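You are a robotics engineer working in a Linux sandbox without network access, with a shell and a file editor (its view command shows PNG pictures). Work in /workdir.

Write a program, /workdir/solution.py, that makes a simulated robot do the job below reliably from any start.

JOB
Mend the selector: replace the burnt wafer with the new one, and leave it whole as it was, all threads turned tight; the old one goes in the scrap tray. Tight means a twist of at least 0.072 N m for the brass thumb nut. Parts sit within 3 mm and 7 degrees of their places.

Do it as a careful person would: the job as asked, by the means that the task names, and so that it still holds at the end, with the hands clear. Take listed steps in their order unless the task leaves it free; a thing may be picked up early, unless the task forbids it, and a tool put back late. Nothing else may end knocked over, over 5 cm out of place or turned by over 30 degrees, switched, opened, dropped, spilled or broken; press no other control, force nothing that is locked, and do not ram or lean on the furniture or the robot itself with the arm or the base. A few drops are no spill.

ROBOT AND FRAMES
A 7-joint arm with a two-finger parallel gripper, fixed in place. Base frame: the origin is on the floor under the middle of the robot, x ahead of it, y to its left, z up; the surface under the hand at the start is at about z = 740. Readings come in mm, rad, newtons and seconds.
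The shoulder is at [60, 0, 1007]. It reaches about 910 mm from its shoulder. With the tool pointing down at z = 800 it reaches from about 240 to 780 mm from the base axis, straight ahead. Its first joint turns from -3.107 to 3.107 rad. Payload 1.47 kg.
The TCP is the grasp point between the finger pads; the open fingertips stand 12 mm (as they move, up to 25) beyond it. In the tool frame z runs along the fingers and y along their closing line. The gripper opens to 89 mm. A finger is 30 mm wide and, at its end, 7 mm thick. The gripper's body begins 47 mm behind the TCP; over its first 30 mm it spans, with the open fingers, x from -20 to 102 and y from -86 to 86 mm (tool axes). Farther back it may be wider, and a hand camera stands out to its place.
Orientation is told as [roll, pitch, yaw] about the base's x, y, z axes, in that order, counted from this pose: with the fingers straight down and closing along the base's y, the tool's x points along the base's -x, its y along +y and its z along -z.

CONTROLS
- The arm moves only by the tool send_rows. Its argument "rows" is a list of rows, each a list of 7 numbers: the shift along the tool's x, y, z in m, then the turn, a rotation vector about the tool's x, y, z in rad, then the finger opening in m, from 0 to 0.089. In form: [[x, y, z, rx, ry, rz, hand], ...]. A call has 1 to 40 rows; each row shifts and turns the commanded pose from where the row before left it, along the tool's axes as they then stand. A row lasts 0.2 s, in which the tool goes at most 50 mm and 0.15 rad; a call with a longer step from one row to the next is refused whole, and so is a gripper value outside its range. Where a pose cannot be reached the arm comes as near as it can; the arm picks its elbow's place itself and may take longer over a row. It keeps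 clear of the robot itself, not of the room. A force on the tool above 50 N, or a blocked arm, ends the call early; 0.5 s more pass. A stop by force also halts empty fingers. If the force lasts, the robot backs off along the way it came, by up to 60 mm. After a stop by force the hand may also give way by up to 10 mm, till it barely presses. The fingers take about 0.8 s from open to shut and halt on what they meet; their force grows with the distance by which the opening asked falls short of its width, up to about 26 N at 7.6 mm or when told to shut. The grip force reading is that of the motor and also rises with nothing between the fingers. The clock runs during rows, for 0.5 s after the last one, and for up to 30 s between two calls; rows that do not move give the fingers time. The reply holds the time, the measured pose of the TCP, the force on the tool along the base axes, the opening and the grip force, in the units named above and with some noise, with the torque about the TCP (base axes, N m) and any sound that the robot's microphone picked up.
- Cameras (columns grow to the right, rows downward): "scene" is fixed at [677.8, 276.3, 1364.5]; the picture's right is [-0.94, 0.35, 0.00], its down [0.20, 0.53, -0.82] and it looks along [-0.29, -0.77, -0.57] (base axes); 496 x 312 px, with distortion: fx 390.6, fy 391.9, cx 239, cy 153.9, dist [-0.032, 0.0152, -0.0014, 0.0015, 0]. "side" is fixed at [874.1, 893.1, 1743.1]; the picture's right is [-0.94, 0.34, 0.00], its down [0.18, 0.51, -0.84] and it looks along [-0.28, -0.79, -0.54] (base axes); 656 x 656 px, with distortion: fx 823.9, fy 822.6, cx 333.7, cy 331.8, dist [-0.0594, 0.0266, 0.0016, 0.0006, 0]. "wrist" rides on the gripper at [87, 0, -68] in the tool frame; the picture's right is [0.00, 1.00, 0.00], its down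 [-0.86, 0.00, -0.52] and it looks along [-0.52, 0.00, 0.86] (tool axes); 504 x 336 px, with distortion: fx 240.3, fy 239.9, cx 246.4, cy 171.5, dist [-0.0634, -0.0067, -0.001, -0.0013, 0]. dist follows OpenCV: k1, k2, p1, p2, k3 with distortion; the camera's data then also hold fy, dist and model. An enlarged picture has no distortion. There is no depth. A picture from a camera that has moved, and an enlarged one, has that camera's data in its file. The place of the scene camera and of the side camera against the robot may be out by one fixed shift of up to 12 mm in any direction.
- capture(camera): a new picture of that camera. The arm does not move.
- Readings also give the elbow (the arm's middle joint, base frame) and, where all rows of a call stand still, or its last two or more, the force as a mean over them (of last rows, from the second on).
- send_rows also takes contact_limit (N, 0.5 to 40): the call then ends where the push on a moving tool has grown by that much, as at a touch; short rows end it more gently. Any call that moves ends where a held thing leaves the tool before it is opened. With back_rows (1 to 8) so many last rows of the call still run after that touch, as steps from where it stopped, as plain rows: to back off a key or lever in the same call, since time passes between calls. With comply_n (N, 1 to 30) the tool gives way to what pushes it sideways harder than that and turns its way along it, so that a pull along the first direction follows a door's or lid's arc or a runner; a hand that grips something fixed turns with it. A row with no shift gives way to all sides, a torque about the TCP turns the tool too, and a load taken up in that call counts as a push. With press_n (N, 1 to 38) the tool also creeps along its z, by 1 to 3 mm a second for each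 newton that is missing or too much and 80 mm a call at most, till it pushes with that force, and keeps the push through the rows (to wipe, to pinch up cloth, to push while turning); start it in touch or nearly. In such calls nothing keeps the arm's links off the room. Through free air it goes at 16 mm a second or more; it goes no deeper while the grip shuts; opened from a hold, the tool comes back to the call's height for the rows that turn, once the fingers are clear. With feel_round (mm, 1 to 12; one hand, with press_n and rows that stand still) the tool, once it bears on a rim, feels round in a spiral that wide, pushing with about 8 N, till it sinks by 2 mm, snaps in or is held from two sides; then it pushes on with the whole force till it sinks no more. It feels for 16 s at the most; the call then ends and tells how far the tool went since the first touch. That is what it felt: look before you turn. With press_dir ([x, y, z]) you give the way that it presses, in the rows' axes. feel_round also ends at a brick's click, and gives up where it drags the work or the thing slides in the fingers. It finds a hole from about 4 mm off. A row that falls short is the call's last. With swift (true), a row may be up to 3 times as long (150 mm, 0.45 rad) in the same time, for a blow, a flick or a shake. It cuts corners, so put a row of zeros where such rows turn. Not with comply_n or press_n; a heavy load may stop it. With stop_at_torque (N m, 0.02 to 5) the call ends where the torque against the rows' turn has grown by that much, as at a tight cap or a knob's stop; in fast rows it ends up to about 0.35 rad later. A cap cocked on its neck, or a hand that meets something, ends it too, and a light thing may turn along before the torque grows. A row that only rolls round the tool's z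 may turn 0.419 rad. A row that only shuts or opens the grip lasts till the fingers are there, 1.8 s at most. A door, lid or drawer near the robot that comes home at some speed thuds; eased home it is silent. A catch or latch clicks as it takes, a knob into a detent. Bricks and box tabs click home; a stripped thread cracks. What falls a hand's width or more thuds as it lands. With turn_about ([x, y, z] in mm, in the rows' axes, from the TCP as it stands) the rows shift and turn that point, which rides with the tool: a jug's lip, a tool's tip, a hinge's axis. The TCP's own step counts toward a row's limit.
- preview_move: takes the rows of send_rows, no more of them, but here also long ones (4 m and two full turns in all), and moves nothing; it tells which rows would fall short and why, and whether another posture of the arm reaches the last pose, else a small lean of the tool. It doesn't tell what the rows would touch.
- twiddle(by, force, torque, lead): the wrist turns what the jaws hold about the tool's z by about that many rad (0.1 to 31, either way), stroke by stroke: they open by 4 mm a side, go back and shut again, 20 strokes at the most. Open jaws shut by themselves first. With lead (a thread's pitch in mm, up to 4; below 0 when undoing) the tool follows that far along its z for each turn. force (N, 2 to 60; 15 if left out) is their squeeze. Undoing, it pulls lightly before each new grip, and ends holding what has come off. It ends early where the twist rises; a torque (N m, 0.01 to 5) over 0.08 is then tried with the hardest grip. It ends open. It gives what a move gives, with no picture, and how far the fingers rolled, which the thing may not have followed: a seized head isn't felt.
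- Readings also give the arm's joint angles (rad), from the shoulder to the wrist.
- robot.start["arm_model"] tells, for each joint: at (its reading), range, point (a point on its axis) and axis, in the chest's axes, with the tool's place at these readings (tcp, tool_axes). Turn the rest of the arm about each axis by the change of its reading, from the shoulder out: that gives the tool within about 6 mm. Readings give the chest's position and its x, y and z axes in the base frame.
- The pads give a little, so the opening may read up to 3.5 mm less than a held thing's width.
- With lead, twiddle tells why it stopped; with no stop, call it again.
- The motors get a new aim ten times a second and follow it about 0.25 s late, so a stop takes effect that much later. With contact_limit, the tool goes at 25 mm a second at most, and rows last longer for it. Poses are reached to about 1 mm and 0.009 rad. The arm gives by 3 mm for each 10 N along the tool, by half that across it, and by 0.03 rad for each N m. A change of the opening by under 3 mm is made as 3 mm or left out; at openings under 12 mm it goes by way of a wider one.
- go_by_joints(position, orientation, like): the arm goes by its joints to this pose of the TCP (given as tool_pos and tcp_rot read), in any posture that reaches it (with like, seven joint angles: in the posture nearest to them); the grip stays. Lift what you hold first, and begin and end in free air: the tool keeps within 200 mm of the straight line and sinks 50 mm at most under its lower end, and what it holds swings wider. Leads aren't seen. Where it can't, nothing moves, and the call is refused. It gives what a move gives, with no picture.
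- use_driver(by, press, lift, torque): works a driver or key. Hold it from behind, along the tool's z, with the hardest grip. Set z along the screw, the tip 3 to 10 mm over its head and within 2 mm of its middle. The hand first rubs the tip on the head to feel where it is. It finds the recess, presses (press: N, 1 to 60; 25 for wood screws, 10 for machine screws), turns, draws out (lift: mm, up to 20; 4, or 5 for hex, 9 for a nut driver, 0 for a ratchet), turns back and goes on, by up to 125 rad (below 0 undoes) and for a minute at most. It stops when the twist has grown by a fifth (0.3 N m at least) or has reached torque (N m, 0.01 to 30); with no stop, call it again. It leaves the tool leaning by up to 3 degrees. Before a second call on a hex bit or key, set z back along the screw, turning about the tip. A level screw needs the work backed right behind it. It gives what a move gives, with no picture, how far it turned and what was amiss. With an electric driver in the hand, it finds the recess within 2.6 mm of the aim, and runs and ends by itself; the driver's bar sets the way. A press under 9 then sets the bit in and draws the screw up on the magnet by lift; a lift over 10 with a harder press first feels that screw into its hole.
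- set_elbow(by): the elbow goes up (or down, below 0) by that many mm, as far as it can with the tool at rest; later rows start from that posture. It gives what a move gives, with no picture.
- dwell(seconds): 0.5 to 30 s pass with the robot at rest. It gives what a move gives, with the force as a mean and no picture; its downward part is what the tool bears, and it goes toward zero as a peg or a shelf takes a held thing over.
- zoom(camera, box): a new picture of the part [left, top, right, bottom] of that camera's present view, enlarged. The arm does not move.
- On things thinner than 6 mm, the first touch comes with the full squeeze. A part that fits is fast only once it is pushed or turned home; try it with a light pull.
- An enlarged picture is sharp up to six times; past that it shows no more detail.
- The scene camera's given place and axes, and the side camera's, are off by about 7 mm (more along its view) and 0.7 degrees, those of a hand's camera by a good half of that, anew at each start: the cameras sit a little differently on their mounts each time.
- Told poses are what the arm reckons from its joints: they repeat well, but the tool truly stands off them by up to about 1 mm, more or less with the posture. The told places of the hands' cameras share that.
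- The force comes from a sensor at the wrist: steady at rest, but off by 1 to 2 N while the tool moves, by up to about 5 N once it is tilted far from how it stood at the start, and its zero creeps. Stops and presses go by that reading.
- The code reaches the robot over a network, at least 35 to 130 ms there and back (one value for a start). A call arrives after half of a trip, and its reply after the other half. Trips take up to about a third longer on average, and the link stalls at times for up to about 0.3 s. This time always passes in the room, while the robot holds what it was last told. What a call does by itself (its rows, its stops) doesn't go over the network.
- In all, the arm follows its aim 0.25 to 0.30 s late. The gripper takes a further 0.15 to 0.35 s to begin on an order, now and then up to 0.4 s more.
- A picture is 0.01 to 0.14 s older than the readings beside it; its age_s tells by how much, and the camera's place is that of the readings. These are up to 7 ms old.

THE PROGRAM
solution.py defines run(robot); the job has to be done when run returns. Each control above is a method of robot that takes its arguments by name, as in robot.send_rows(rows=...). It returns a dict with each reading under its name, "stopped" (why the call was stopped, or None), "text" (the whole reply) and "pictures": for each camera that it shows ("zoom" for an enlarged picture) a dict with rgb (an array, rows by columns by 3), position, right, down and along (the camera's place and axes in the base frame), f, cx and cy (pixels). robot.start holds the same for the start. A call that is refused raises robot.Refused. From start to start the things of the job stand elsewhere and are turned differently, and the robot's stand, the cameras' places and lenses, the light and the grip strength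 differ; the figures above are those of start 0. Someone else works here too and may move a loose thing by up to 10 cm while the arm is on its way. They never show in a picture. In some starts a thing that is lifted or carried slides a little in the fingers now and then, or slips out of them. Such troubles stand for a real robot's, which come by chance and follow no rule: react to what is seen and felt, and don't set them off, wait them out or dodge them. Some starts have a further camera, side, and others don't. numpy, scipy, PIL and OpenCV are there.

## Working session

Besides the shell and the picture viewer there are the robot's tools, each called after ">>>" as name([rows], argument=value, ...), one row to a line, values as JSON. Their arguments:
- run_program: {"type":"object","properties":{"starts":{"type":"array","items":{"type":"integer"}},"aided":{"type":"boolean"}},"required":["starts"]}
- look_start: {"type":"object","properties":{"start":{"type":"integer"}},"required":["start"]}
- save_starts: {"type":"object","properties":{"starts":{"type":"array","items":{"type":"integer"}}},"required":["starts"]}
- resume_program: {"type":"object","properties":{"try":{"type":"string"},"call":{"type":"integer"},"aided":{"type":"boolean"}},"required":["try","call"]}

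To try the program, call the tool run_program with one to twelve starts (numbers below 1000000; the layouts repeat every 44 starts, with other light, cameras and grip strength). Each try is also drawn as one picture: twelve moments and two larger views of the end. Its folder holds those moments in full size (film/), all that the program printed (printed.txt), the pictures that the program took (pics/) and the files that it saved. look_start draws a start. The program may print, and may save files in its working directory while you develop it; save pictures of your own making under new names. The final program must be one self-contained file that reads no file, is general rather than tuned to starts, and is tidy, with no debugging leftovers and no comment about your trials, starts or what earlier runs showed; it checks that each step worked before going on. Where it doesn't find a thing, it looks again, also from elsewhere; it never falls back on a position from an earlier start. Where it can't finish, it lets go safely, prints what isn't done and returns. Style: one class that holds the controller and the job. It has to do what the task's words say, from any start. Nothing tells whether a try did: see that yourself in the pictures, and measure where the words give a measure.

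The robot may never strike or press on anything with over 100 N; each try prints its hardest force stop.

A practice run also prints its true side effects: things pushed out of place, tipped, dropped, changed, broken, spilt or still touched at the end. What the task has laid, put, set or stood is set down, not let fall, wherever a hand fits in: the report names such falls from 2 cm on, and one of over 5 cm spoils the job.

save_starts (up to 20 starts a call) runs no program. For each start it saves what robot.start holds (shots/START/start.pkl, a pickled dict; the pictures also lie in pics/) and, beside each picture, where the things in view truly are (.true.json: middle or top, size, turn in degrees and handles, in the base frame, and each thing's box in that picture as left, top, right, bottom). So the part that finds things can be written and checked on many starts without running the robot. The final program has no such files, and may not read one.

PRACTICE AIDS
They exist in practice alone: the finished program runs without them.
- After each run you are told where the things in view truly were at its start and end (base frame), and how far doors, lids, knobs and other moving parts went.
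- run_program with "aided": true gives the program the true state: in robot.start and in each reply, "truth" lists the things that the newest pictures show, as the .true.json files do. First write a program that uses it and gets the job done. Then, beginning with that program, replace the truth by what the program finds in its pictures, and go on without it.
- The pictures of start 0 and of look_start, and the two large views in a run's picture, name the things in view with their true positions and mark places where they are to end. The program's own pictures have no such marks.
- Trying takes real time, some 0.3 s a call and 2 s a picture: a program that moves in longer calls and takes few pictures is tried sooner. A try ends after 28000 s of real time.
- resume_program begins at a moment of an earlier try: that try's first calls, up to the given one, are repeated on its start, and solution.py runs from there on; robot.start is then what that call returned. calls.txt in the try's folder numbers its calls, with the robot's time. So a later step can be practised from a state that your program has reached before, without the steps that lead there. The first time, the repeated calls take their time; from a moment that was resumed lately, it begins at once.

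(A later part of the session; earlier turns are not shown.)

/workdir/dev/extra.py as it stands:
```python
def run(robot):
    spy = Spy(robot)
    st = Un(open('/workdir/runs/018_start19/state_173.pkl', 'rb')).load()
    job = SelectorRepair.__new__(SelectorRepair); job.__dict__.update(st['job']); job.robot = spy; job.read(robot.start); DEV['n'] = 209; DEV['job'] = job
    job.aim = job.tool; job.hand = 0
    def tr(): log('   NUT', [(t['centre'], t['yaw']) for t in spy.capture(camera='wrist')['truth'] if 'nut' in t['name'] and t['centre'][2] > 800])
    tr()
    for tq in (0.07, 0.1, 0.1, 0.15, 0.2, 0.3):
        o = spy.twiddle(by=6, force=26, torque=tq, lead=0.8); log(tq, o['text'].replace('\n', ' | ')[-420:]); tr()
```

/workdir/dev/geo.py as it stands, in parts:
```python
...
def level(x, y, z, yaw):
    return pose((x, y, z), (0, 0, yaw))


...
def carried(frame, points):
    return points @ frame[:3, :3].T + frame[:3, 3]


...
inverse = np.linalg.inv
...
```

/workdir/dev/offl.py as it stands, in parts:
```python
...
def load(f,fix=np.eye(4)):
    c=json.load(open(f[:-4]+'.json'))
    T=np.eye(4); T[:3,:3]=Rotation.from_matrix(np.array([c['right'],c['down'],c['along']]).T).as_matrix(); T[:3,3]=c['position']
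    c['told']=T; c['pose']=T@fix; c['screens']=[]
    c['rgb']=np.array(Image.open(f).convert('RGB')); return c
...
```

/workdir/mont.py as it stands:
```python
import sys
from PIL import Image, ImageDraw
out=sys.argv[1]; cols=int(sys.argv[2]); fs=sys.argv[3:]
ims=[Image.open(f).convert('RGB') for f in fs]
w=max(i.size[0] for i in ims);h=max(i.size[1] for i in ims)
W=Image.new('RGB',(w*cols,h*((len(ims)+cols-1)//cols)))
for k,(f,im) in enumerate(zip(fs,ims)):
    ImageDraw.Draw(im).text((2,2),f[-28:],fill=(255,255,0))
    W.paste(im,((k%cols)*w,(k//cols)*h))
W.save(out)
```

```bash
cd /workdir; cat runs/020_start19/log.txt | cut -c1-450
```

```text
   NUT [([500.0, -313.0, 852.0], -77.0)]
211 t509  (-32.49 -0.77 134.50 | -0.3 -0.1 -144.8) F-0.1,0.0,-0.2 m-0.1 Mz0.010 o28.9/0 j7 -1.40 t the wrist rose to the torque asked for
      TEXT fingers rolled: 1.501 | strokes: 3
0.07 rce: [0.1, 0.1, -0.2] | mean force: [0.2, 0.17, -0.11] | moment: [0.01, 0.01, 0.01] | opening: 28.9 | grip_force: 0.1 | joint angles: [-1.698, 0.963, 1.428, 1.822, -0.997, 1.307, -1.4] | elbow: [79.8, -249.0, 1167.9] | chest position: [0.2, -0.1, 1007.1] | chest axes: [[1.0, 0.0, 0.0], [0.0, 1.0, 0.0], [0.0, 0.0, 1.0]] | fingers rolled: 1.501 | strokes: 3 | stopped: the twist at the wrist rose to the torque asked for
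   NUT [([500.0, -313.0, 852.0], -161.0)]
213 t522  (-32.42 -0.70 134.50 | -0.2 -0.2 -154.6) F0.1,-0.1,-0.1 m-0.1 Mz0.010 o28.9/0 j7 -1.25 t the wrist rose to the torque asked for
      TEXT fingers rolled: 0.017 | strokes: 2
0.1 -0.2, 0.0, -0.1] | mean force: [-0.09, -0.03, -0.1] | moment: [0.01, -0.04, 0.01] | opening: 28.9 | grip_force: 0.0 | joint angles: [-1.691, 0.925, 1.398, 1.826, -0.962, 1.278, -1.246] | elbow: [83.0, -243.9, 1176.0] | chest position: [0.2, -0.1, 1007.1] | chest axes: [[1.0, 0.0, 0.0], [0.0, 1.0, 0.0], [0.0, 0.0, 1.0]] | fingers rolled: 0.017 | strokes: 2 | stopped: the twist at the wrist rose to the torque asked for
   NUT [([500.0, -313.0, 852.0], -171.0)]
215 t534  (-32.35 -0.63 134.50 | -0.1 -0.2 -157.8) F0.3,-0.0,0.0 m-0.2 Mz0.000 o28.9/0 j7 -1.20 t the wrist rose to the torque asked for
      TEXT fingers rolled: 0.017 | strokes: 2
0.1 [-0.2, -0.2, 0.0] | mean force: [-0.14, -0.16, -0.16] | moment: [0.04, -0.03, 0.0] | opening: 28.9 | grip_force: 0.0 | joint angles: [-1.684, 0.901, 1.379, 1.826, -0.937, 1.26, -1.203] | elbow: [83.9, -239.9, 1180.9] | chest position: [0.2, -0.1, 1007.1] | chest axes: [[1.0, 0.0, 0.0], [0.0, 1.0, 0.0], [0.0, 0.0, 1.0]] | fingers rolled: 0.017 | strokes: 2 | stopped: the twist at the wrist rose to the torque asked for
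   NUT [([500.0, -313.0, 852.0], -173.0)]
217 t546  (-32.21 -0.63 134.50 | -0.1 -0.3 -166.6) F0.1,-0.1,0.0 m0.0 Mz0.000 o28.9/0 j7 -1.07 t the wrist rose to the torque asked for
      TEXT fingers rolled: 0.017 | strokes: 2
0.15 : [-0.1, 0.0, 0.0] | mean force: [-0.05, 0.12, 0.02] | moment: [0.01, -0.02, 0.0] | opening: 28.9 | grip_force: 0.1 | joint angles: [-1.677, 0.864, 1.347, 1.831, -0.901, 1.232, -1.066] | elbow: [86.7, -234.1, 1187.9] | chest position: [0.2, -0.1, 1007.1] | chest axes: [[1.0, 0.0, 0.0], [0.0, 1.0, 0.0], [0.0, 0.0, 1.0]] | fingers rolled: 0.017 | strokes: 2 | stopped: the twist at the wrist rose to the torque asked for
   NUT [([500.0, -313.0, 852.0], 178.0)]
219 t558  (-32.35 -0.63 134.40 | 0.0 -0.3 -177.8) F0.1,-0.1,0.1 m0.1 Mz0.010 o28.9/0 j7 -0.90 t the wrist rose to the torque asked for
      TEXT fingers rolled: 0.017 | strokes: 2
0.2 : [-0.2, 0.0, 0.1] | mean force: [-0.11, 0.06, 0.05] | moment: [0.01, -0.05, 0.01] | opening: 28.9 | grip_force: 0.0 | joint angles: [-1.663, 0.82, 1.311, 1.836, -0.855, 1.199, -0.895] | elbow: [89.9, -227.1, 1196.9] | chest position: [0.2, -0.1, 1007.1] | chest axes: [[1.0, 0.0, 0.0], [0.0, 1.0, 0.0], [0.0, 0.0, 1.0]] | fingers rolled: 0.017 | strokes: 2 | stopped: the twist at the wrist rose to the torque asked for
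   NUT [([500.0, -313.0, 852.0], 169.0)]
221 t582  (-32.85 -0.98 133.10 | 0.3 0.5 18.9) F0.2,-0.1,0.0 m-0.1 Mz0.010 o28.9/0 j7 1.46 
      TEXT fingers rolled: 6.004 | strokes: 3
0.3  -312.8, 873.1] | tcp_rot: [-0.005, -0.008, 1.117] | ft_force: [-0.2, -0.1, 0.0] | mean force: [-0.16, -0.3, -0.06] | moment: [0.02, -0.04, 0.01] | opening: 28.9 | grip_force: 0.0 | joint angles: [-0.815, 0.335, 0.211, 1.899, -0.075, 0.913, 1.456] | elbow: [168.0, -98.0, 1267.0] | chest position: [0.2, -0.1, 1007.1] | chest axes: [[1.0, 0.0, 0.0], [0.0, 1.0, 0.0], [0.0, 0.0, 1.0]] | fingers rolled: 6.004 | strokes: 3
   NUT [([500.0, -313.0, 852.0], 162.0)]
```

```bash
cd /workdir; rm -f dev/extra.py; ls runs/020_start19/pics runs/016_start5/pics | head -40; nproc; free -g | head -2; rm -f m1.png; python3 mont.py m1.png 2 $(ls runs/020_start19/pics/*wrist.png | head -1) $(ls runs/016_start5/pics/*wrist.png | sed -n 2,4p)
```

```text
runs/016_start5/pics:
000_scene.json
000_scene.png
000_side.json
000_side.png
000_wrist.json
000_wrist.png
003_wrist.json
003_wrist.png
004_zoom.json
004_zoom.png
007_zoom.json
007_zoom.png
010_zoom.json
010_zoom.png
012_zoom.json
012_zoom.png
015_zoom.json
015_zoom.png
017_wrist.json
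017_wrist.png
018_zoom.json
018_zoom.png
021_wrist.json
021_wrist.png
022_zoom.json
022_zoom.png
024_zoom.json
024_zoom.png
037_zoom.json
037_zoom.png
072_zoom.json
072_zoom.png
104_zoom.json
104_zoom.png
115_zoom.json
115_zoom.png
127_zoom.json
127_zoom.png
138_zoom.json
2
               total        used        free      shared  buff/cache   available
Mem:               3           0           3           0           0           3
```

View /workdir/m1.png

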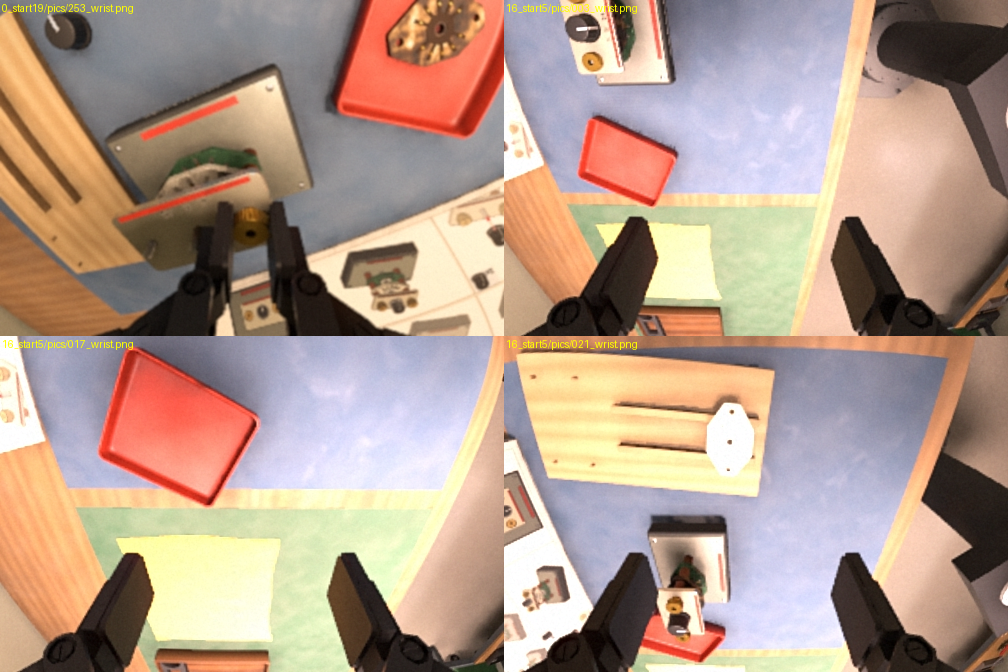

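```bash
cd /workdir/dev; mkdir -p old; cp main.py old/main_v1.py; cp parts.py old/parts_v1.py; cp hooks.py old/hooks_v1.py; cat > t9.py <<'E'
from offl import *
rows=[]
for s in range(44):
    st=json.load(open(glob.glob(f'/workdir/shots/{s}/**/*scene*.true.json',recursive=True)[0]))
    th=st if isinstance(st,list) else st.get('things',st)
    d={t['name']:t for t in th}
    if s==0: print(list(d))
    b=d.get('selector base'); 
    if not b: continue
    S=level(*b['centre'][:2],740,math.radians(b['yaw']))
    r=[s,*carried(inverse(S),np.array([60,0,740.]))[:2]]
    l=d.get('selector leaflet')
    if l: r+= [*carried(inverse(S),np.array(l['centre']))[:2], (l['yaw']-b['yaw']+180)%360-180, l['size'][1]]
    else: r+=[np.nan]*4
    rows.append(r)
rows=np.array(rows); print(len(rows)); print(np.nanmin(rows,0)); print(np.nanmax(rows,0))
E
python3 t9.py
```

```text
['switch spacer', 'green wafer', 'new wafer', 'scale plate', 'brass thumb nut', 'selector knob', 'burnt wafer', 'scrap', 'parking board']
16
[   5.   -142.13 -683.07     nan     nan     nan     nan]
[  43.      7.78 -515.       nan     nan     nan     nan]/workdir/dev/t9.py:16: RuntimeWarning: All-NaN slice encountered
  rows=np.array(rows); print(len(rows)); print(np.nanmin(rows,0)); print(np.nanmax(rows,0))
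```

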